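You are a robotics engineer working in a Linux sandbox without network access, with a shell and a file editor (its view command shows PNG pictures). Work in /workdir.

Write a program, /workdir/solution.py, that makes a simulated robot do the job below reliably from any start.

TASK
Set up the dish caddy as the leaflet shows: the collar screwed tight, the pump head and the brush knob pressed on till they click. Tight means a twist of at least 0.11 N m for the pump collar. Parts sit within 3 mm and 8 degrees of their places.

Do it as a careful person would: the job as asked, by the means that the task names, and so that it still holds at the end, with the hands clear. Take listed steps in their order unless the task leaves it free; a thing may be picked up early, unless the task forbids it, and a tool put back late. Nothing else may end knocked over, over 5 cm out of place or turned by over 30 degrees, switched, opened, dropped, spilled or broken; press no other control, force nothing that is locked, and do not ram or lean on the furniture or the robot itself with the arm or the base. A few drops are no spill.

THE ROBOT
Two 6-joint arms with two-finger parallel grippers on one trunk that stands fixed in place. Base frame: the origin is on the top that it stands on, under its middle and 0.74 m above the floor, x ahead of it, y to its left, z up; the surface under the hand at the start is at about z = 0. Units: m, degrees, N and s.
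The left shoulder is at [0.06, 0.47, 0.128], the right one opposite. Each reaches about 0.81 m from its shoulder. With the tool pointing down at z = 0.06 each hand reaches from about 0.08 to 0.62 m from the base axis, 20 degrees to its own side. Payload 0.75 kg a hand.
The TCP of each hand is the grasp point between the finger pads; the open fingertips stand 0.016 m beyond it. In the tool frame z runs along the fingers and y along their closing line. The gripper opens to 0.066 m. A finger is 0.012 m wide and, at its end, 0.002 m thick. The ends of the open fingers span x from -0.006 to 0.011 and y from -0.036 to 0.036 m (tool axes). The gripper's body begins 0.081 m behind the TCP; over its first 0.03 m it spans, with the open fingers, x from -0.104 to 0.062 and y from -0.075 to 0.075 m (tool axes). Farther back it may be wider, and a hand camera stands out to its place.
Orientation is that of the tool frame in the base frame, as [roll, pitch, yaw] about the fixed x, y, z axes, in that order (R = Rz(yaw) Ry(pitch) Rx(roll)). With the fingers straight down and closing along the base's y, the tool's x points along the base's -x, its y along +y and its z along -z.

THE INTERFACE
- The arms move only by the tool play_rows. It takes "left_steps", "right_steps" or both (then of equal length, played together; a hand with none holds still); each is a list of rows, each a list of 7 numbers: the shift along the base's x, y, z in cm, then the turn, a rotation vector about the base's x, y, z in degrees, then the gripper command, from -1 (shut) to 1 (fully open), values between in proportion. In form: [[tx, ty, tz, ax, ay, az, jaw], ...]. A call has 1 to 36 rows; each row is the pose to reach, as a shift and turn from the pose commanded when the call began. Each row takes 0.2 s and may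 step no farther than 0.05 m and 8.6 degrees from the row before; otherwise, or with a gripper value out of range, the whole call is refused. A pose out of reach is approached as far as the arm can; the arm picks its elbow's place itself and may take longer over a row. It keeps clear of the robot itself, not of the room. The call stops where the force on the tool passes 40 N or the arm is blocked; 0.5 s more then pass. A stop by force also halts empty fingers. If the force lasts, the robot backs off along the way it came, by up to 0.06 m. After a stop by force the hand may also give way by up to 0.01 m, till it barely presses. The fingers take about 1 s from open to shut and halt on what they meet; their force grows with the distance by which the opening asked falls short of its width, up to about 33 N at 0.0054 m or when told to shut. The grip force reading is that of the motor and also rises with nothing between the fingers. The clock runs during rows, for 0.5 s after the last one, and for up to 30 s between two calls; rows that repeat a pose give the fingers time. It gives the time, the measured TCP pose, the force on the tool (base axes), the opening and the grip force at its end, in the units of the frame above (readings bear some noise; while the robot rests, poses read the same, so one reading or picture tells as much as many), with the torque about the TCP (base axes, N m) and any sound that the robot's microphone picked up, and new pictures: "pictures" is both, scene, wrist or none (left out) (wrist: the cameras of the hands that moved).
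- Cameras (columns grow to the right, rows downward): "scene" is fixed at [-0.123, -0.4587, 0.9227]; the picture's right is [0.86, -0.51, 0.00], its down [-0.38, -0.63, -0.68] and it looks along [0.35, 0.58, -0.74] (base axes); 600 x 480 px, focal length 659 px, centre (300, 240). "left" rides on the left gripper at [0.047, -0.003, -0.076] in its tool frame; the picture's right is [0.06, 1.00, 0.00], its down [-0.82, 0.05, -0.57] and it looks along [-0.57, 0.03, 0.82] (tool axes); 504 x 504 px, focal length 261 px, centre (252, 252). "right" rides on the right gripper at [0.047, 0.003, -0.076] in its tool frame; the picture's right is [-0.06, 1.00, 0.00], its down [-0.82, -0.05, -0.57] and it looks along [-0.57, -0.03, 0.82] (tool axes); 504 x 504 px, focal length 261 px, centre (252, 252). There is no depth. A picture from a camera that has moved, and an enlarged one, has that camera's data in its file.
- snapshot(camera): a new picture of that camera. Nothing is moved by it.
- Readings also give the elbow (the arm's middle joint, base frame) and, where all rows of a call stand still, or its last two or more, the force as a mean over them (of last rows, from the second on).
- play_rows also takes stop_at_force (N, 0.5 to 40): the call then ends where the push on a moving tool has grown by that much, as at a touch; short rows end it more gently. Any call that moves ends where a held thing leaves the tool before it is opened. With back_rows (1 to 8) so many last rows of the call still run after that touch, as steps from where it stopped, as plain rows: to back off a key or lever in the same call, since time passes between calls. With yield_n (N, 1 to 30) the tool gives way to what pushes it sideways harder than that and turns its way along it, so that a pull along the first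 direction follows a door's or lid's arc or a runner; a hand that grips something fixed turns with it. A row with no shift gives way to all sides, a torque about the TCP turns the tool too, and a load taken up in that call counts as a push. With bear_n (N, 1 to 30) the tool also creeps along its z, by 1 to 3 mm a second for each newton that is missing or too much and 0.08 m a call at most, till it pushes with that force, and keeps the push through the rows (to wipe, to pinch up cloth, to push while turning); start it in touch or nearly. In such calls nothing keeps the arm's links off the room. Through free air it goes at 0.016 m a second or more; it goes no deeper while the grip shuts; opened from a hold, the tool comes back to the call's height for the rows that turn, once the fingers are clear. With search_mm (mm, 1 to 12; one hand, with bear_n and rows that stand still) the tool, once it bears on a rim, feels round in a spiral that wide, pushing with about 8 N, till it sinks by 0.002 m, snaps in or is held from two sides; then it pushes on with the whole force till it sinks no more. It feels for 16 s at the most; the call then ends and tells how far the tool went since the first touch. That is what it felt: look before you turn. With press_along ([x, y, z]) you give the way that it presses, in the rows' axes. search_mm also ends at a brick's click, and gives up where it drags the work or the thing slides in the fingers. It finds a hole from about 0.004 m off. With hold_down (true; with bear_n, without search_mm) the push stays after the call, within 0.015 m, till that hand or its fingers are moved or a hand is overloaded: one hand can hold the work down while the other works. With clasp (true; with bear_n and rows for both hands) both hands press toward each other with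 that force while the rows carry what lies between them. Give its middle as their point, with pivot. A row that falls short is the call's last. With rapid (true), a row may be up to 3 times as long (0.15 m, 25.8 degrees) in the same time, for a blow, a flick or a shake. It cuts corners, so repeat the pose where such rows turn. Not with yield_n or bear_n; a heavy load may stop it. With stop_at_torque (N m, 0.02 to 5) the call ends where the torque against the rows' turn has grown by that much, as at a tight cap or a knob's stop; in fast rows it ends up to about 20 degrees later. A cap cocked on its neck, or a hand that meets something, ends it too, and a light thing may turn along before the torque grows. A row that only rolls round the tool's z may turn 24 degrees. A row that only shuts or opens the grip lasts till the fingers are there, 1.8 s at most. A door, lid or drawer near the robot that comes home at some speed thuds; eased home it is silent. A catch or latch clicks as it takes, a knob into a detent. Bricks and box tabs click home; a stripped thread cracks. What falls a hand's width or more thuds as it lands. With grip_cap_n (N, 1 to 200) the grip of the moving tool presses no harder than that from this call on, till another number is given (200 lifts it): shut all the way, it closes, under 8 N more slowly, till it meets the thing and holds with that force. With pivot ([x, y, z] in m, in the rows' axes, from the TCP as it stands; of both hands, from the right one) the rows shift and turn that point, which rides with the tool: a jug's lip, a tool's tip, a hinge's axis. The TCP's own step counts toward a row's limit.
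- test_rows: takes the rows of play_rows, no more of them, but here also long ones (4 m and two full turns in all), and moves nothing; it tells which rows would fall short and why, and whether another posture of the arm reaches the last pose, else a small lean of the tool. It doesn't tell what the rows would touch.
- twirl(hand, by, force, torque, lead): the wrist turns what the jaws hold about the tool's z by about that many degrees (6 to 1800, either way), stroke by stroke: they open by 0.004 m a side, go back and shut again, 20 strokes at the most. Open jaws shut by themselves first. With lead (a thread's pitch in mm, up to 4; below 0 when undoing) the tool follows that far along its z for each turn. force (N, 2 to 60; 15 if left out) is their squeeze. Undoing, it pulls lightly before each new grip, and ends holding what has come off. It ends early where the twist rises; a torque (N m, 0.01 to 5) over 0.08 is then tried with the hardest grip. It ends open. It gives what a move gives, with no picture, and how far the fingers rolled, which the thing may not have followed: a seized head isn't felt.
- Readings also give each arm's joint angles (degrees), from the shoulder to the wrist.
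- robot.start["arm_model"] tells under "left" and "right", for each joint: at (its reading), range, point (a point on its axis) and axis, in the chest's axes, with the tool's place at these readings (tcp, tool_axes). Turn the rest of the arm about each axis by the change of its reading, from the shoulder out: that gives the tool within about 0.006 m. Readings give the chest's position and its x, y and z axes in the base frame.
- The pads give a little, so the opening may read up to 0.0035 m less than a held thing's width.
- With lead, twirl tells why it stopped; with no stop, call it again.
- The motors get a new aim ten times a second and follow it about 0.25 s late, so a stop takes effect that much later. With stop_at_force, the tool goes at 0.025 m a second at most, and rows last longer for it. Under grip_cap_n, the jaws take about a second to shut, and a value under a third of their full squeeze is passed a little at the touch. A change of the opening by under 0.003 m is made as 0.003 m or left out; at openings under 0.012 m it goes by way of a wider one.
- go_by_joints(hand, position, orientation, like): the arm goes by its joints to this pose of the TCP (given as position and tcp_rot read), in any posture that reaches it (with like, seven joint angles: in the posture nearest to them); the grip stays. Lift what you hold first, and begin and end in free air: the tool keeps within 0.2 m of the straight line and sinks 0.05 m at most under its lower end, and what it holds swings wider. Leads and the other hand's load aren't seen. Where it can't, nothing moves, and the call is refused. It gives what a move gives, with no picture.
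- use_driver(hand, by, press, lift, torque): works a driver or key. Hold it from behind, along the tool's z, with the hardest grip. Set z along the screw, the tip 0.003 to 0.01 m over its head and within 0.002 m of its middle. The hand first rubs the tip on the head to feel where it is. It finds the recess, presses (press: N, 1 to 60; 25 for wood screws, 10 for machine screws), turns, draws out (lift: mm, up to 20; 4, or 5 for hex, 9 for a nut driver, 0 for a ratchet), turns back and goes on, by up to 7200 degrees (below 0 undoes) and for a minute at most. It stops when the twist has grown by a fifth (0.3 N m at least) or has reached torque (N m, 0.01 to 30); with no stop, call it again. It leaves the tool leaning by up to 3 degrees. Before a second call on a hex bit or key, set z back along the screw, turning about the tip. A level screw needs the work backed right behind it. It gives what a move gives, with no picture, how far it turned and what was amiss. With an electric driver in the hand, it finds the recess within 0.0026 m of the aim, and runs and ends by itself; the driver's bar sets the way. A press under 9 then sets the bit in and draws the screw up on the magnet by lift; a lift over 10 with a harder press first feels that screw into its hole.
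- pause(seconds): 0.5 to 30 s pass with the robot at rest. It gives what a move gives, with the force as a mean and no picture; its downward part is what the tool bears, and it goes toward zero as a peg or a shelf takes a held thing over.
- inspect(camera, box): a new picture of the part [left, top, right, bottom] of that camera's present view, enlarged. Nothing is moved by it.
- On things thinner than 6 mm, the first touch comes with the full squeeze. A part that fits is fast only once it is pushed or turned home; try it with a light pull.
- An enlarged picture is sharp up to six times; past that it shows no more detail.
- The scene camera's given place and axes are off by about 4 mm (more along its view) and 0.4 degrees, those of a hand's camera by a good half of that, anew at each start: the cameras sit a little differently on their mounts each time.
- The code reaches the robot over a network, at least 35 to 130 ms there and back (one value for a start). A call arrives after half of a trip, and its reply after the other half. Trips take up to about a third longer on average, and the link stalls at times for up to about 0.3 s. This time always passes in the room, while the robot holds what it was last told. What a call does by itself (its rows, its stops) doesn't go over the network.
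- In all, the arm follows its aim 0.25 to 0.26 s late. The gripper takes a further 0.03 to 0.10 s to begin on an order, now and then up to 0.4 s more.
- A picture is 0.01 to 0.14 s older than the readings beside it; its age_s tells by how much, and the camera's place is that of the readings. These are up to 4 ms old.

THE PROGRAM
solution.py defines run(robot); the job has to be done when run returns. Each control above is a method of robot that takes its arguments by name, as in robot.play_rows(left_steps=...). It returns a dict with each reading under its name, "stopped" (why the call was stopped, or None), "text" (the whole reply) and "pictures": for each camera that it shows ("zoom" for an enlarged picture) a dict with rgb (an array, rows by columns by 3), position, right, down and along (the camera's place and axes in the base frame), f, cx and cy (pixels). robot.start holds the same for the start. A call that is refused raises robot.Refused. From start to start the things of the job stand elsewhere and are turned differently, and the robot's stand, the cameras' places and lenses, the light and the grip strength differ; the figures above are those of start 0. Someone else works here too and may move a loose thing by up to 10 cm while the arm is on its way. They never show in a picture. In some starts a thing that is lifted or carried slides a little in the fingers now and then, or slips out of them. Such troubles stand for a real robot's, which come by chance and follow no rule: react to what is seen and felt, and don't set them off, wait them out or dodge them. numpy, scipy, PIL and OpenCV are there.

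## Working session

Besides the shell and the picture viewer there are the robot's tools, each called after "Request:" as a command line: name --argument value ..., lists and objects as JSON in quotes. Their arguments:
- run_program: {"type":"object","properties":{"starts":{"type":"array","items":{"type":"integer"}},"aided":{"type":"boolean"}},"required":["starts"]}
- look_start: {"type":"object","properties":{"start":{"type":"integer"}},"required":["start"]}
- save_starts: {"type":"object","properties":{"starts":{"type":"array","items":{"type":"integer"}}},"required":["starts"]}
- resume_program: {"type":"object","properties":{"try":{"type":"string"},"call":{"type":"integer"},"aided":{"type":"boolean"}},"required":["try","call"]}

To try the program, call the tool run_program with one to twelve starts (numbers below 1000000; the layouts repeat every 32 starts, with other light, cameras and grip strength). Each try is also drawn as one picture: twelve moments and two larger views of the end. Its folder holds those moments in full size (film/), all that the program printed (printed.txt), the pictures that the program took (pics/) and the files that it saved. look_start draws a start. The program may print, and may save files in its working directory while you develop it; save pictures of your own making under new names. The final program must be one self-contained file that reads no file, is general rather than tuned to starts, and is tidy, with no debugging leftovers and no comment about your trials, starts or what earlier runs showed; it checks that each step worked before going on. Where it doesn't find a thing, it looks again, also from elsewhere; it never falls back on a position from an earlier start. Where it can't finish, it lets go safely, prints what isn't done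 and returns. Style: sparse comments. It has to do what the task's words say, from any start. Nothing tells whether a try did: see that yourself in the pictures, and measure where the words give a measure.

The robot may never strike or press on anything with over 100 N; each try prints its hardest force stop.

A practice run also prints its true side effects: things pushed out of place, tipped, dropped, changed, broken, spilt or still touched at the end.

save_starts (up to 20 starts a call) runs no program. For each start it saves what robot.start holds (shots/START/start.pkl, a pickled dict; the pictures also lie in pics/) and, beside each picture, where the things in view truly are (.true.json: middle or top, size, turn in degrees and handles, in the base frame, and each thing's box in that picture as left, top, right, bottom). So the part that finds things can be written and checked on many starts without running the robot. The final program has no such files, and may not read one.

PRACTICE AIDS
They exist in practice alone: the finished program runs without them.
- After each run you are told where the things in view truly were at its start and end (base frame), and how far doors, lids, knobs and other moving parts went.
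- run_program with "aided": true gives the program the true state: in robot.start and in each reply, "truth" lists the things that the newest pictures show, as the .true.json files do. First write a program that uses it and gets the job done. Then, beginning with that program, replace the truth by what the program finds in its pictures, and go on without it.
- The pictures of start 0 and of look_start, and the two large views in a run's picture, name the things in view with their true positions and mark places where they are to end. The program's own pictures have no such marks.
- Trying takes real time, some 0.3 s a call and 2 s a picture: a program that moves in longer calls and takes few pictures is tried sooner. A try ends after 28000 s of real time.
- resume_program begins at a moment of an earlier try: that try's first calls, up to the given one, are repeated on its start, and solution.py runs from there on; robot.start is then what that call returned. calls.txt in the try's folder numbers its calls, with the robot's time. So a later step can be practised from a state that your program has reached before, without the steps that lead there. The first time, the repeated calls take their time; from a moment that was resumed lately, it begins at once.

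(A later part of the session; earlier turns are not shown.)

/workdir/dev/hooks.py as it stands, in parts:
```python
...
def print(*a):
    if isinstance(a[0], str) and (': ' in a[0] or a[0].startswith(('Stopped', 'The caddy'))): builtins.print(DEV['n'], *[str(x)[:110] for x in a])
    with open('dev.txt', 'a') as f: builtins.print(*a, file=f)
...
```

Request:
run_program --starts '[320,321,322,323,324,325,326,327,328,329,330]' --aided false

```text
start 320: the program ran to its end; ended at 756 s after 416 calls; force stops 0; side effects: none; picture: runs/043_start320/film.png
truly, at the start (base frame, m): stoneware caddy middle [0.341, 0.173, 0.017], turned -99.0 degrees; amber soap bottle middle [0.367, 0.381, 0.052], turned -152.0 degrees; soap pump middle [0.241, 0.318, 0.068], turned -87.0 degrees; drip cup middle [0.45, 0.041, 0.013], turned -90.0 degrees; pot brush middle [0.19, 0.078, 0.023], turned 93.0 degrees; sponge basket middle [0.204, -0.063, 0.023], turned -106.0 degrees; dry orange sponge middle [0.359, 0.012, 0.036], turned -25.0 degrees; pump collar middle [0.449, 0.34, 0.008], turned -163.0 degrees; pump head middle [0.229, 0.159, 0.009], turned -87.0 degrees; brush knob middle [0.462, -0.088, 0.014], turned 104.0 degrees; burr ring middle [0.405, -0.415, 0.012], turned -90.0 degrees; shaft bridge middle [0.325, -0.42, 0.008], turned -90.0 degrees; mill case middle [0.365, -0.29, 0.037], turned -90.0 degrees; coffee mill leaflet middle [0.614, -0.29, 0.133], turned -90.0 degrees; grounds drawer middle [0.245, -0.292, 0.018], turned 0.0 degrees; wooden pump holder middle [0.241, 0.318, 0.023], turned -87.0 degrees
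truly, at the end (base frame, m): stoneware caddy middle [0.342, 0.172, 0.017], turned -99.0 degrees; amber soap bottle middle [0.352, 0.235, 0.058], turned 170.0 degrees; soap pump middle [0.352, 0.235, 0.079], turned -88.0 degrees; drip cup middle [0.341, 0.168, 0.033], turned -66.0 degrees; pot brush middle [0.341, 0.169, 0.046], turned 32.0 degrees; sponge basket middle [0.331, 0.105, 0.029], turned -99.0 degrees; dry orange sponge middle [0.332, 0.105, 0.045], turned 80.0 degrees; pump collar middle [0.352, 0.235, 0.106], turned -160.0 degrees; pump head middle [0.34, 0.237, 0.138], turned -99.0 degrees; brush knob middle [0.341, 0.169, 0.073], turned -159.0 degrees; mill crank middle [0.255, -0.427, 0.019], turned -90.0 degrees; shaft bridge middle [0.325, -0.42, 0.008], turned -90.0 degrees; burr ring middle [0.405, -0.415, 0.012], turned -90.0 degrees; mill case middle [0.365, -0.29, 0.037], turned -90.0 degrees; wooden pump holder middle [0.241, 0.318, 0.023], turned -87.0 degrees; grounds drawer middle [0.245, -0.292, 0.018], turned 0.0 degrees
The caddy is set up.

start 321: the program ran to its end; ended at 716 s after 399 calls; force stops 0; side effects: none; picture: runs/043_start321/film.png
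truly, at the start (base frame, m): stoneware caddy middle [0.327, 0.169, 0.017], turned -90.0 degrees; amber soap bottle middle [0.33, 0.488, 0.052], turned 4.0 degrees; soap pump middle [0.394, 0.396, 0.068], turned -64.0 degrees; drip cup middle [0.262, 0.372, 0.013], turned -5.0 degrees; pot brush middle [0.45, 0.125, 0.023], turned 58.0 degrees; sponge basket middle [0.431, -0.003, 0.023], turned -85.0 degrees; dry orange sponge middle [0.323, 0.019, 0.036], turned 58.0 degrees; pump collar middle [0.464, 0.366, 0.008], turned -3.0 degrees; pump head middle [0.233, 0.247, 0.009], turned 89.0 degrees; brush knob middle [0.176, -0.011, 0.014], turned 74.0 degrees; burr ring middle [0.405, -0.365, 0.012], turned -90.0 degrees; shaft bridge middle [0.325, -0.37, 0.008], turned -90.0 degrees; mill case middle [0.365, -0.24, 0.037], turned -90.0 degrees; coffee mill leaflet middle [0.614, -0.24, 0.133], turned -90.0 degrees; wooden pump holder middle [0.394, 0.396, 0.023], turned -64.0 degrees; grounds drawer middle [0.245, -0.242, 0.018], turned 0.0 degrees
truly, at the end (base frame, m): stoneware caddy middle [0.328, 0.169, 0.017], turned -91.0 degrees; amber soap bottle middle [0.328, 0.232, 0.058], turned -1.0 degrees; soap pump middle [0.329, 0.232, 0.079], turned -98.0 degrees; drip cup middle [0.328, 0.165, 0.033], turned 6.0 degrees; pot brush middle [0.327, 0.165, 0.046], turned 125.0 degrees; sponge basket middle [0.327, 0.1, 0.029], turned 89.0 degrees; dry orange sponge middle [0.327, 0.101, 0.045], turned 89.0 degrees; pump collar middle [0.328, 0.232, 0.106], turned 96.0 degrees; pump head middle [0.316, 0.232, 0.138], turned -90.0 degrees; brush knob middle [0.327, 0.165, 0.073], turned -31.0 degrees; wooden pump holder middle [0.393, 0.396, 0.023], turned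 -64.0 degrees; mill crank middle [0.255, -0.377, 0.019], turned -90.0 degrees; shaft bridge middle [0.325, -0.37, 0.008], turned -90.0 degrees; burr ring middle [0.405, -0.365, 0.012], turned -90.0 degrees; mill case middle [0.365, -0.24, 0.037], turned -90.0 degrees; grounds drawer middle [0.245, -0.242, 0.018], turned 0.0 degrees
The caddy is set up.

start 322: the program ran to its end; ended at 726 s after 393 calls; force stops 0; side effects: none; picture: runs/043_start322/film.png
truly, at the start (base frame, m): stoneware caddy middle [0.377, 0.212, 0.017], turned -77.0 degrees; amber soap bottle middle [0.256, 0.088, 0.052], turned -86.0 degrees; soap pump middle [0.345, 0.384, 0.068], turned -107.0 degrees; drip cup middle [0.125, 0.257, 0.013], turned -50.0 degrees; pot brush middle [0.321, -0.021, 0.023], turned 126.0 degrees; sponge basket middle [0.177, 0.139, 0.023], turned -29.0 degrees; dry orange sponge middle [0.413, 0.041, 0.036], turned 137.0 degrees; pump collar middle [0.373, 0.499, 0.008], turned -93.0 degrees; pump head middle [0.275, 0.179, 0.009], turned 168.0 degrees; brush knob middle [0.34, 0.067, 0.014], turned 47.0 degrees; burr ring middle [0.405, -0.365, 0.012], turned -90.0 degrees; shaft bridge middle [0.325, -0.37, 0.008], turned -90.0 degrees; mill crank middle [0.255, -0.377, 0.019], turned -90.0 degrees; wooden pump holder middle [0.345, 0.384, 0.023], turned -107.0 degrees; mill case middle [0.365, -0.24, 0.037], turned -90.0 degrees; dish caddy leaflet middle [0.566, 0.299, 0.133], turned -90.0 degrees
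truly, at the end (base frame, m): stoneware caddy middle [0.378, 0.212, 0.017], turned -77.0 degrees; amber soap bottle middle [0.364, 0.274, 0.058], turned -77.0 degrees; soap pump middle [0.364, 0.274, 0.079], turned -126.0 degrees; drip cup middle [0.379, 0.208, 0.033], turned -47.0 degrees; pot brush middle [0.378, 0.209, 0.046], turned 32.0 degrees; sponge basket middle [0.394, 0.145, 0.029], turned -77.0 degrees; dry orange sponge middle [0.394, 0.145, 0.045], turned -77.0 degrees; pump collar middle [0.364, 0.274, 0.106], turned -95.0 degrees; pump head middle [0.351, 0.271, 0.139], turned -77.0 degrees; brush knob middle [0.378, 0.209, 0.073], turned -158.0 degrees; wooden pump holder middle [0.346, 0.385, 0.023], turned -108.0 degrees; mill crank middle [0.255, -0.377, 0.019], turned -90.0 degrees; shaft bridge middle [0.325, -0.37, 0.008], turned -90.0 degrees; burr ring middle [0.405, -0.365, 0.012], turned -90.0 degrees; mill case middle [0.365, -0.24, 0.037], turned -90.0 degrees; dish caddy leaflet middle [0.566, 0.299, 0.133], turned -90.0 degrees
The caddy is set up.

start 323: the program ran to its end; ended at 655 s after 360 calls; force stops 0; side effects: none; picture: runs/043_start323/film.png
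truly, at the start (base frame, m): stoneware caddy middle [0.348, 0.218, 0.017], turned -97.0 degrees; amber soap bottle middle [0.195, 0.221, 0.052], turned -17.0 degrees; soap pump middle [0.369, 0.404, 0.068], turned -120.0 degrees; drip cup middle [0.087, 0.237, 0.013], turned 85.0 degrees; pot brush middle [0.165, -0.023, 0.023], turned 165.0 degrees; sponge basket middle [0.237, 0.058, 0.023], turned -110.0 degrees; dry orange sponge middle [0.457, 0.313, 0.036], turned 148.0 degrees; pump collar middle [0.406, 0.52, 0.008], turned 73.0 degrees; pump head middle [0.46, 0.425, 0.009], turned 7.0 degrees; brush knob middle [0.322, 0.056, 0.014], turned 91.0 degrees; burr ring middle [0.405, -0.365, 0.012], turned -90.0 degrees; shaft bridge middle [0.325, -0.37, 0.008], turned -90.0 degrees; mill case middle [0.365, -0.24, 0.037], turned -90.0 degrees; wooden pump holder middle [0.369, 0.404, 0.023], turned -120.0 degrees; coffee mill leaflet middle [0.614, -0.24, 0.133], turned -90.0 degrees; grounds drawer middle [0.245, -0.242, 0.018], turned 0.0 degrees
truly, at the end (base frame, m): stoneware caddy middle [0.348, 0.217, 0.017], turned -97.0 degrees; amber soap bottle middle [0.356, 0.28, 0.058], turned 83.0 degrees; soap pump middle [0.357, 0.281, 0.079], turned -151.0 degrees; drip cup middle [0.348, 0.213, 0.033], turned 110.0 degrees; pot brush middle [0.348, 0.213, 0.046], turned 4.0 degrees; sponge basket middle [0.34, 0.149, 0.029], turned -97.0 degrees; dry orange sponge middle [0.338, 0.15, 0.045], turned 83.0 degrees; pump collar middle [0.356, 0.28, 0.106], turned 90.0 degrees; pump head middle [0.344, 0.282, 0.138], turned -97.0 degrees; brush knob middle [0.348, 0.213, 0.073], turned 81.0 degrees; wooden pump holder middle [0.368, 0.404, 0.023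], turned -120.0 degrees; mill crank middle [0.255, -0.377, 0.019], turned -90.0 degrees; shaft bridge middle [0.325, -0.37, 0.008], turned -90.0 degrees; burr ring middle [0.405, -0.365, 0.012], turned -90.0 degrees; mill case middle [0.365, -0.24, 0.037], turned -90.0 degrees; grounds drawer middle [0.245, -0.242, 0.018], turned 0.0 degrees
The caddy is set up.

start 324: the program ran to its end; ended at 703 s after 407 calls; force stops 0; side effects: none; picture: runs/043_start324/film.png
truly, at the start (base frame, m): stoneware caddy middle [0.195, 0.225, 0.017], turned 2.0 degrees; amber soap bottle middle [0.344, 0.139, 0.052], turned 91.0 degrees; soap pump middle [0.213, 0.392, 0.068], turned -102.0 degrees; drip cup middle [0.447, 0.358, 0.013], turned -101.0 degrees; pot brush middle [0.135, 0.051, 0.023], turned 52.0 degrees; sponge basket middle [0.443, 0.063, 0.023], turned 99.0 degrees; dry orange sponge middle [0.308, -0.042, 0.036], turned -74.0 degrees; pump collar middle [0.231, 0.087, 0.008], turned -78.0 degrees; pump head middle [0.338, 0.242, 0.009], turned 59.0 degrees; brush knob middle [0.219, 0.031, 0.014], turned -17.0 degrees; burr ring middle [0.405, -0.365, 0.012], turned -90.0 degrees; shaft bridge middle [0.325, -0.37, 0.008], turned -90.0 degrees; mill crank middle [0.255, -0.377, 0.019], turned -90.0 degrees; mill case middle [0.365, -0.24, 0.037], turned -90.0 degrees; wooden pump holder middle [0.213, 0.391, 0.023], turned -102.0 degrees; coffee mill leaflet middle [0.614, -0.24, 0.133], turned -90.0 degrees
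truly, at the end (base frame, m): stoneware caddy middle [0.195, 0.224, 0.017], turned 2.0 degrees; amber soap bottle middle [0.132, 0.222, 0.058], turned 92.0 degrees; soap pump middle [0.132, 0.222, 0.079], turned -153.0 degrees; drip cup middle [0.2, 0.224, 0.033], turned -41.0 degrees; pot brush middle [0.199, 0.224, 0.046], turned 64.0 degrees; sponge basket middle [0.264, 0.227, 0.029], turned -178.0 degrees; dry orange sponge middle [0.263, 0.227, 0.045], turned -178.0 degrees; pump collar middle [0.132, 0.222, 0.106], turned -97.0 degrees; pump head middle [0.132, 0.21, 0.138], turned 4.0 degrees; brush knob middle [0.199, 0.224, 0.073], turned -159.0 degrees; mill crank middle [0.255, -0.377, 0.019], turned -90.0 degrees; wooden pump holder middle [0.213, 0.391, 0.023], turned -103.0 degrees; shaft bridge middle [0.325, -0.37, 0.008], turned -90.0 degrees; burr ring middle [0.405, -0.365, 0.012], turned -90.0 degrees; mill case middle [0.365, -0.24, 0.037], turned -90.0 degrees; coarse strainer middle [0.3, 0.72, 0.019], turned -90.0 degrees
The caddy is set up.

start 325: the program ran to its end; ended at 714 s after 411 calls; force stops 0; side effects: none; picture: runs/043_start325/film.png
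truly, at the start (base frame, m): stoneware caddy middle [0.275, 0.252, 0.017], turned -89.0 degrees; amber soap bottle middle [0.195, 0.083, 0.052], turned -136.0 degrees; soap pump middle [0.331, 0.405, 0.068], turned -124.0 degrees; drip cup middle [0.154, 0.28, 0.013], turned -129.0 degrees; pot brush middle [0.288, -0.066, 0.023], turned 90.0 degrees; sponge basket middle [0.407, 0.125, 0.023], turned -164.0 degrees; dry orange sponge middle [0.305, 0.094, 0.036], turned 68.0 degrees; pump collar middle [0.415, 0.253, 0.008], turned 44.0 degrees; pump head middle [0.188, -0.001, 0.009], turned -118.0 degrees; brush knob middle [0.096, 0.174, 0.014], turned 21.0 degrees; burr ring middle [0.355, -0.365, 0.012], turned -90.0 degrees; shaft bridge middle [0.275, -0.37, 0.008], turned -90.0 degrees; mill crank middle [0.205, -0.377, 0.019], turned -90.0 degrees; wooden pump holder middle [0.331, 0.405, 0.023], turned -124.0 degrees; mill case middle [0.315, -0.24, 0.037], turned -90.0 degrees; coffee mill leaflet middle [0.564, -0.24, 0.133], turned -90.0 degrees
truly, at the end (base frame, m): stoneware caddy middle [0.276, 0.251, 0.017], turned -90.0 degrees; amber soap bottle middle [0.275, 0.315, 0.058], turned 180.0 degrees; soap pump middle [0.276, 0.315, 0.079], turned -151.0 degrees; drip cup middle [0.276, 0.247, 0.033], turned -63.0 degrees; pot brush middle [0.276, 0.247, 0.046], turned -54.0 degrees; sponge basket middle [0.276, 0.183, 0.029], turned -90.0 degrees; dry orange sponge middle [0.275, 0.183, 0.045], turned 90.0 degrees; pump collar middle [0.275, 0.315, 0.106], turned 152.0 degrees; pump head middle [0.264, 0.315, 0.138], turned -89.0 degrees; brush knob middle [0.276, 0.247, 0.073], turned 59.0 degrees; wooden pump holder middle [0.332, 0.405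, 0.023], turned -124.0 degrees; burr ring middle [0.355, -0.365, 0.012], turned -90.0 degrees; shaft bridge middle [0.275, -0.37, 0.008], turned -90.0 degrees; mill crank middle [0.205, -0.377, 0.019], turned -90.0 degrees; mill case middle [0.315, -0.24, 0.037], turned -90.0 degrees; coarse strainer middle [0.25, 0.72, 0.019], turned -90.0 degrees
The caddy is set up.

start 326: the program ran to its end; ended at 671 s after 369 calls; force stops 0; side effects: none; picture: runs/043_start326/film.png
truly, at the start (base frame, m): stoneware caddy middle [0.344, 0.183, 0.017], turned 13.0 degrees; amber soap bottle middle [0.395, 0.358, 0.052], turned 58.0 degrees; soap pump middle [0.264, 0.359, 0.068], turned -98.0 degrees; drip cup middle [0.084, 0.235, 0.013], turned 69.0 degrees; pot brush middle [0.19, 0.185, 0.023], turned 117.0 degrees; sponge basket middle [0.317, 0.021, 0.023], turned -74.0 degrees; dry orange sponge middle [0.291, -0.093, 0.036], turned -179.0 degrees; pump collar middle [0.156, 0.058, 0.008], turned 179.0 degrees; pump head middle [0.412, 0.053, 0.009], turned 93.0 degrees; brush knob middle [0.09, 0.002, 0.014], turned 108.0 degrees; burr ring middle [0.355, -0.415, 0.012], turned -90.0 degrees; mill case middle [0.315, -0.29, 0.037], turned -90.0 degrees; coffee mill leaflet middle [0.564, -0.29, 0.133], turned -90.0 degrees; wooden pump holder middle [0.264, 0.359, 0.023], turned -98.0 degrees; dish caddy leaflet middle [0.564, 0.16, 0.133], turned -90.0 degrees; burr shaft middle [0.365, -0.18, 0.052], turned -90.0 degrees
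truly, at the end (base frame, m): stoneware caddy middle [0.344, 0.182, 0.017], turned 13.0 degrees; amber soap bottle middle [0.283, 0.168, 0.058], turned 13.0 degrees; soap pump middle [0.282, 0.168, 0.079], turned -121.0 degrees; drip cup middle [0.349, 0.182, 0.033], turned 146.0 degrees; pot brush middle [0.349, 0.182, 0.046], turned -85.0 degrees; sponge basket middle [0.411, 0.196, 0.029], turned -167.0 degrees; dry orange sponge middle [0.411, 0.197, 0.045], turned -167.0 degrees; pump collar middle [0.283, 0.168, 0.106], turned -172.0 degrees; pump head middle [0.285, 0.156, 0.138], turned 13.0 degrees; brush knob middle [0.349, 0.182, 0.073], turned 141.0 degrees; burr ring middle [0.355, -0.415, 0.012], turned -90.0 degrees; shaft bridge middle [0.275, -0.42, 0.008], turned -90.0 degrees; wooden pump holder middle [0.263, 0.359, 0.023], turned -98.0 degrees; mill case middle [0.315, -0.29, 0.037], turned -90.0 degrees; coarse strainer middle [0.25, 0.67, 0.019], turned -90.0 degrees; coffee mill leaflet middle [0.564, -0.29, 0.133], turned -90.0 degrees
The caddy is set up.

start 327: the program ran to its end; ended at 816 s after 438 calls; force stops 0; side effects: none; picture: runs/043_start327/film.png
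truly, at the start (base frame, m): stoneware caddy middle [0.383, 0.202, 0.017], turned 160.0 degrees; amber soap bottle middle [0.445, 0.36, 0.052], turned -91.0 degrees; soap pump middle [0.296, 0.37, 0.068], turned -100.0 degrees; drip cup middle [0.181, 0.243, 0.013], turned -102.0 degrees; pot brush middle [0.342, 0.05, 0.023], turned -149.0 degrees; sponge basket middle [0.371, -0.057, 0.023], turned -99.0 degrees; dry orange sponge middle [0.113, 0.144, 0.036], turned 101.0 degrees; pump collar middle [0.211, 0.363, 0.008], turned 90.0 degrees; pump head middle [0.136, 0.34, 0.009], turned -87.0 degrees; brush knob middle [0.413, 0.07, 0.014], turned 149.0 degrees; bean hopper middle [0.265, -0.115, 0.017], turned -90.0 degrees; knurled grind nut middle [0.35, -0.12, 0.005], turned -90.0 degrees; burr shaft middle [0.415, -0.13, 0.052], turned -90.0 degrees; mill case middle [0.365, -0.24, 0.037], turned -90.0 degrees; grounds drawer middle [0.245, -0.242, 0.018], turned 0.0 degrees; wooden pump holder middle [0.296, 0.37, 0.023], turned -100.0 degrees
truly, at the end (base frame, m): stoneware caddy middle [0.384, 0.201, 0.017], turned 160.0 degrees; amber soap bottle middle [0.445, 0.179, 0.058], turned -110.0 degrees; soap pump middle [0.445, 0.179, 0.079], turned -110.0 degrees; drip cup middle [0.381, 0.202, 0.033], turned 138.0 degrees; pot brush middle [0.382, 0.202, 0.046], turned -132.0 degrees; sponge basket middle [0.32, 0.225, 0.029], turned 160.0 degrees; dry orange sponge middle [0.321, 0.225, 0.045], turned -20.0 degrees; pump collar middle [0.445, 0.179, 0.106], turned 79.0 degrees; pump head middle [0.449, 0.191, 0.138], turned 160.0 degrees; brush knob middle [0.382, 0.202, 0.073], turned -159.0 degrees; mill crank middle [0.255, -0.377, 0.019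], turned -90.0 degrees; wooden pump holder middle [0.297, 0.369, 0.023], turned -99.0 degrees; shaft bridge middle [0.325, -0.37, 0.008], turned -90.0 degrees; burr ring middle [0.405, -0.365, 0.012], turned -90.0 degrees; mill case middle [0.365, -0.24, 0.037], turned -90.0 degrees; grounds drawer middle [0.245, -0.242, 0.018], turned 0.0 degrees
The caddy is set up.

start 328: the program ran to its end; ended at 754 s after 407 calls; force stops 0; side effects: none; picture: runs/043_start328/film.png
truly, at the start (base frame, m): stoneware caddy middle [0.305, 0.207, 0.017], turned -124.0 degrees; amber soap bottle middle [0.385, 0.461, 0.052], turned -125.0 degrees; soap pump middle [0.269, 0.353, 0.068], turned -88.0 degrees; drip cup middle [0.364, -0.093, 0.013], turned 29.0 degrees; pot brush middle [0.097, 0.346, 0.023], turned -120.0 degrees; sponge basket middle [0.282, 0.037, 0.023], turned -123.0 degrees; dry orange sponge middle [0.39, 0.0, 0.036], turned -162.0 degrees; pump collar middle [0.107, 0.137, 0.008], turned 145.0 degrees; pump head middle [0.109, 0.245, 0.009], turned 67.0 degrees; brush knob middle [0.266, -0.063, 0.014], turned 104.0 degrees; burr ring middle [0.355, -0.415, 0.012], turned -90.0 degrees; shaft bridge middle [0.275, -0.42, 0.008], turned -90.0 degrees; mill case middle [0.315, -0.29, 0.037], turned -90.0 degrees; coffee mill leaflet middle [0.564, -0.29, 0.133], turned -90.0 degrees; mill crank middle [0.205, -0.427, 0.019], turned -90.0 degrees; wooden pump holder middle [0.269, 0.353, 0.023], turned -88.0 degrees
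truly, at the end (base frame, m): stoneware caddy middle [0.306, 0.206, 0.017], turned -124.0 degrees; amber soap bottle middle [0.342, 0.259, 0.058], turned -125.0 degrees; soap pump middle [0.342, 0.26, 0.079], turned -93.0 degrees; drip cup middle [0.305, 0.203, 0.033], turned -34.0 degrees; pot brush middle [0.305, 0.203, 0.046], turned -137.0 degrees; sponge basket middle [0.268, 0.15, 0.029], turned -124.0 degrees; dry orange sponge middle [0.268, 0.151, 0.045], turned -124.0 degrees; pump collar middle [0.342, 0.259, 0.106], turned -157.0 degrees; pump head middle [0.332, 0.267, 0.138], turned -124.0 degrees; brush knob middle [0.305, 0.203, 0.073], turned -141.0 degrees; burr ring middle [0.355, -0.415, 0.012], turned -90.0 degrees; shaft bridge middle [0.275, -0.42, 0.008], turned -90.0 degrees; wooden pump holder middle [0.27, 0.353, 0.023], turned -88.0 degrees; mill crank middle [0.205, -0.427, 0.019], turned -90.0 degrees; mill case middle [0.315, -0.29, 0.037], turned -90.0 degrees; coarse strainer middle [0.25, 0.67, 0.019], turned -90.0 degrees
The caddy is set up.

start 329: the program ran to its end; ended at 697 s after 385 calls; force stops 0; side effects: none; picture: runs/043_start329/film.png
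truly, at the start (base frame, m): stoneware caddy middle [0.293, 0.155, 0.017], turned -90.0 degrees; amber soap bottle middle [0.375, 0.352, 0.052], turned 108.0 degrees; soap pump middle [0.179, 0.348, 0.068], turned -75.0 degrees; drip cup middle [0.083, 0.149, 0.013], turned 176.0 degrees; pot brush middle [0.388, 0.159, 0.023], turned -132.0 degrees; sponge basket middle [0.178, -0.078, 0.023], turned -97.0 degrees; dry orange sponge middle [0.148, 0.05, 0.036], turned 78.0 degrees; pump collar middle [0.181, 0.137, 0.008], turned -170.0 degrees; pump head middle [0.297, 0.294, 0.009], turned 59.0 degrees; brush knob middle [0.215, -0.017, 0.014], turned -92.0 degrees; burr ring middle [0.355, -0.415, 0.012], turned -90.0 degrees; shaft bridge middle [0.275, -0.42, 0.008], turned -90.0 degrees; mill case middle [0.315, -0.29, 0.037], turned -90.0 degrees; mill crank middle [0.205, -0.427, 0.019], turned -90.0 degrees; coffee mill leaflet middle [0.564, -0.29, 0.133], turned -90.0 degrees; wooden pump holder middle [0.18, 0.348, 0.023], turned -75.0 degrees
truly, at the end (base frame, m): stoneware caddy middle [0.293, 0.155, 0.017], turned -90.0 degrees; amber soap bottle middle [0.294, 0.218, 0.058], turned 90.0 degrees; soap pump middle [0.294, 0.218, 0.079], turned -79.0 degrees; drip cup middle [0.293, 0.151, 0.033], turned 63.0 degrees; pot brush middle [0.293, 0.15, 0.046], turned -110.0 degrees; sponge basket middle [0.293, 0.086, 0.029], turned -90.0 degrees; dry orange sponge middle [0.293, 0.086, 0.045], turned 90.0 degrees; pump collar middle [0.294, 0.218, 0.106], turned -147.0 degrees; pump head middle [0.281, 0.218, 0.138], turned -90.0 degrees; brush knob middle [0.293, 0.15, 0.073], turned -150.0 degrees; burr ring middle [0.355, -0.415, 0.012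], turned -90.0 degrees; shaft bridge middle [0.275, -0.42, 0.008], turned -90.0 degrees; mill crank middle [0.205, -0.427, 0.019], turned -90.0 degrees; mill case middle [0.315, -0.29, 0.037], turned -90.0 degrees; wooden pump holder middle [0.179, 0.348, 0.023], turned -75.0 degrees; coffee mill leaflet middle [0.564, -0.29, 0.133], turned -90.0 degrees
The caddy is set up.

start 330: the program ran to its end; ended at 790 s after 444 calls; force stops 0; side effects: none; picture: runs/043_start330/film.png
truly, at the start (base frame, m): stoneware caddy middle [0.39, 0.177, 0.017], turned -107.0 degrees; amber soap bottle middle [0.369, 0.44, 0.052], turned -98.0 degrees; soap pump middle [0.319, 0.344, 0.068], turned -94.0 degrees; drip cup middle [0.226, 0.273, 0.013], turned -49.0 degrees; pot brush middle [0.154, 0.175, 0.023], turned -94.0 degrees; sponge basket middle [0.261, 0.148, 0.023], turned 153.0 degrees; dry orange sponge middle [0.222, 0.043, 0.036], turned 60.0 degrees; pump collar middle [0.234, 0.372, 0.008], turned 166.0 degrees; pump head middle [0.384, -0.037, 0.009], turned -94.0 degrees; brush knob middle [0.249, -0.034, 0.014], turned 172.0 degrees; burr ring middle [0.405, -0.365, 0.012], turned -90.0 degrees; shaft bridge middle [0.325, -0.37, 0.008], turned -90.0 degrees; mill crank middle [0.255, -0.377, 0.019], turned -90.0 degrees; wooden pump holder middle [0.319, 0.344, 0.023], turned -94.0 degrees; mill case middle [0.365, -0.24, 0.037], turned -90.0 degrees; coffee mill leaflet middle [0.614, -0.24, 0.133], turned -90.0 degrees
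truly, at the end (base frame, m): stoneware caddy middle [0.391, 0.177, 0.017], turned -107.0 degrees; amber soap bottle middle [0.409, 0.238, 0.058], turned -108.0 degrees; soap pump middle [0.409, 0.238, 0.079], turned -99.0 degrees; drip cup middle [0.39, 0.173, 0.033], turned -76.0 degrees; pot brush middle [0.39, 0.173, 0.046], turned -105.0 degrees; sponge basket middle [0.37, 0.111, 0.029], turned -107.0 degrees; dry orange sponge middle [0.37, 0.111, 0.045], turned 73.0 degrees; pump collar middle [0.409, 0.238, 0.106], turned 152.0 degrees; pump head middle [0.397, 0.242, 0.139], turned -106.0 degrees; brush knob middle [0.39, 0.173, 0.073], turned 24.0 degrees; mill crank middle [0.255, -0.377, 0.019], turned -90.0 degrees; wooden pump holder middle [0.32, 0.344, 0.023], turned -94.0 degrees; shaft bridge middle [0.325, -0.37, 0.008], turned -90.0 degrees; burr ring middle [0.405, -0.365, 0.012], turned -90.0 degrees; mill case middle [0.365, -0.24, 0.037], turned -90.0 degrees; grounds drawer middle [0.245, -0.242, 0.018], turned 0.0 degrees
The caddy is set up.
```

```bash
cd /workdir && cat tmp/ends41.py | head -60; ls runs/043_start320
```

```text
import numpy as np
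# start: caddy xy yaw; bottle xy yaw; cup xy; brush xy; basket xy yaw; sponge xy yaw; head xy yaw   (mm, deg; from the true end states)
E={274:((405,137,-112),(428,196,-113),(402,134),(403,134),(380,73,-112),(381,73,68),(417,201,-111)),
278:((378,149,-94),(383,212,-4),(378,145),(378,146),(373,81,-94),(373,81,86),(371,213,-93)),
279:((362,218,-88),(361,281,-88),(363,213),(362,213),(365,149,-88),(363,149,91),(348,281,-88)),
280:((324,163,33),(271,128,-147),(328,165),(328,165),(381,200,-146),(382,200,-147),(278,118,34)),
281:((358,128,-58),(324,182,122),(360,124),(360,124),(394,70,122),(394,71,122),(314,175,-58)),
282:((370,161,74),(352,99,-106),(371,164),(371,164),(389,226,-106),(388,227,73),(363,95,74)),
283:((343,195,72),(324,133,-108),(345,198),(345,197),(365,259,-108),(365,259,-108),(336,129,72)),
284:((285,169,167),(347,153,167),(281,169),(281,170),(218,186,-13),(218,186,165),(351,166,167)),
285:((306,143,-91),(308,206,179),(307,138),(307,138),(305,74,-91),(305,74,-91),(295,207,-91)),
286:((267,129,-100),(279,192,80),(267,125),(267,125),(255,62,80),(255,63,-100),(267,194,-100)),
287:((307,189,84),(301,125,84),(309,193),(309,194),(315,256,-96),(315,256,-96),(314,124,84))}
w=lambda a,p:(a+p/2)%p-p/2
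for s,(c,*ps) in E.items():
    a=np.radians(c[2]);R=np.array([[np.cos(a),np.sin(a)],[-np.sin(a),np.cos(a)]])
    at=[(-64,0),(4,0),(4,0),(68,0),(68,0),(-64,-12.3)]
    off=[np.hypot(*(R@(np.array(p[:2])-c[:2])-t)) for p,t in zip(ps,at)]
    print(s,np.round(off,1),[w(ps[i][2]-c[2],p) for i,p in((0,90),(3,180),(4,180),(5,360))])
calls.txt
film
film.png
pics
printed.txt
solution.py
```

```bash
cd /workdir && cat > tmp/ends43.py <<'EOF'
import numpy as np
E={320:((342,172,-99),(352,235,170),(341,168),(341,169),(331,105,-99),(332,105,80),(340,237,-99)),
321:((328,169,-91),(328,232,-1),(328,165),(327,165),(327,100,89),(327,101,89),(316,232,-90)),
322:((378,212,-77),(364,274,-77),(379,208),(378,209),(394,145,-77),(394,145,-77),(351,271,-77)),
323:((348,217,-97),(356,280,83),(348,213),(348,213),(340,149,-97),(338,150,83),(344,282,-97)),
324:((195,224,2),(132,222,92),(200,224),(199,224),(264,227,-178),(263,227,-178),(132,210,4)),
325:((276,251,-90),(275,315,180),(276,247),(276,247),(276,183,-90),(275,183,90),(264,315,-89)),
326:((344,182,13),(283,168,13),(349,182),(349,182),(411,196,-167),(411,197,-167),(285,156,13)),
327:((384,201,160),(445,179,-110),(381,202),(382,202),(320,225,160),(321,225,-20),(449,191,160)),
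328:((306,206,-124),(342,259,-125),(305,203),(305,203),(268,150,-124),(268,151,-124),(332,267,-124)),
329:((293,155,-90),(294,218,90),(293,151),(293,150),(293,86,-90),(293,86,90),(281,218,-90)),
330:((391,177,-107),(409,238,-108),(390,173),(390,173),(370,111,-107),(370,111,73),(397,242,-106))}
w=lambda a,p:(a+p/2)%p-p/2
for s,(c,*ps) in E.items():
    a=np.radians(c[2]);R=np.array([[np.cos(a),np.sin(a)],[-np.sin(a),np.cos(a)]])
    at=[(-64,0),(4,0),(4,0),(68,0),(68,0),(-64,-12.3)]
    off=[np.hypot(*(R@(np.array(p[:2])-c[:2])-t)) for p,t in zip(ps,at)]
    print(s,np.round(off,1),[w(ps[i][2]-c[2],p) for i,p in((0,90),(3,180),(4,180),(5,360))])
EOF
python3 tmp/ends43.py; head -30 runs/043_start320/calls.txt
```

```text
320 [0.2 0.4 1.  0.4 0.7 0.2] [-1.0, 0.0, -1.0, 0.0]
321 [1.5 0.1 0.9 1.  0.2 1.5] [0.0, 0.0, 0.0, 1.0]
322 [0.5 0.1 1.3 1.  1.  0.9] [0.0, 0.0, 0.0, 0.0]
323 [0.6 0.5 0.5 0.6 1.8 0.4] [0.0, 0.0, 0.0, 0.0]
324 [1.  1.  0.1 1.2 0.6 0.7] [0.0, 0.0, 0.0, 2.0]
325 [1.  0.  0.  0.  1.  0.3] [0.0, 0.0, 0.0, 1.0]
326 [1.4 1.4 1.4 1.5 0.8 0.7] [0.0, 0.0, 0.0, 0.0]
327 [0.9 0.8 1.8 0.7 1.2 0.7] [0.0, 0.0, 0.0, 0.0]
328 [0.2 1.3 1.3 0.4 1.4 1.1] [-1.0, 0.0, 0.0, 0.0]
329 [1.4 0.  1.  1.  1.  1. ] [0.0, 0.0, 0.0, 0.0]
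330 [0.7 0.2 0.2 1.5 1.5 1. ] [-1.0, 0.0, 0.0, 1.0]
1 3.2 s play_rows
2 5.8 s play_rows
3 7.4 s play_rows
4 9.2 s play_rows
5 10.6 s play_rows
6 11.6 s play_rows
7 12.4 s play_rows
8 14.6 s play_rows
9 15.4 s play_rows
10 18.2 s play_rows
11 19.0 s play_rows
12 23.2 s play_rows
13 23.9 s play_rows
14 26.8 s play_rows
15 27.5 s play_rows
16 30.8 s play_rows
17 31.5 s play_rows
18 42.2 s play_rows
19 44.6 s play_rows
20 45.4 s play_rows
21 53.2 s play_rows
22 58.8 s play_rows
23 59.6 s play_rows
24 92.3 s play_rows
25 95.7 s play_rows
26 96.4 s play_rows
27 98.1 s play_rows
28 100.5 s play_rows
29 101.6 s play_rows
30 102.6 s play_rows
```

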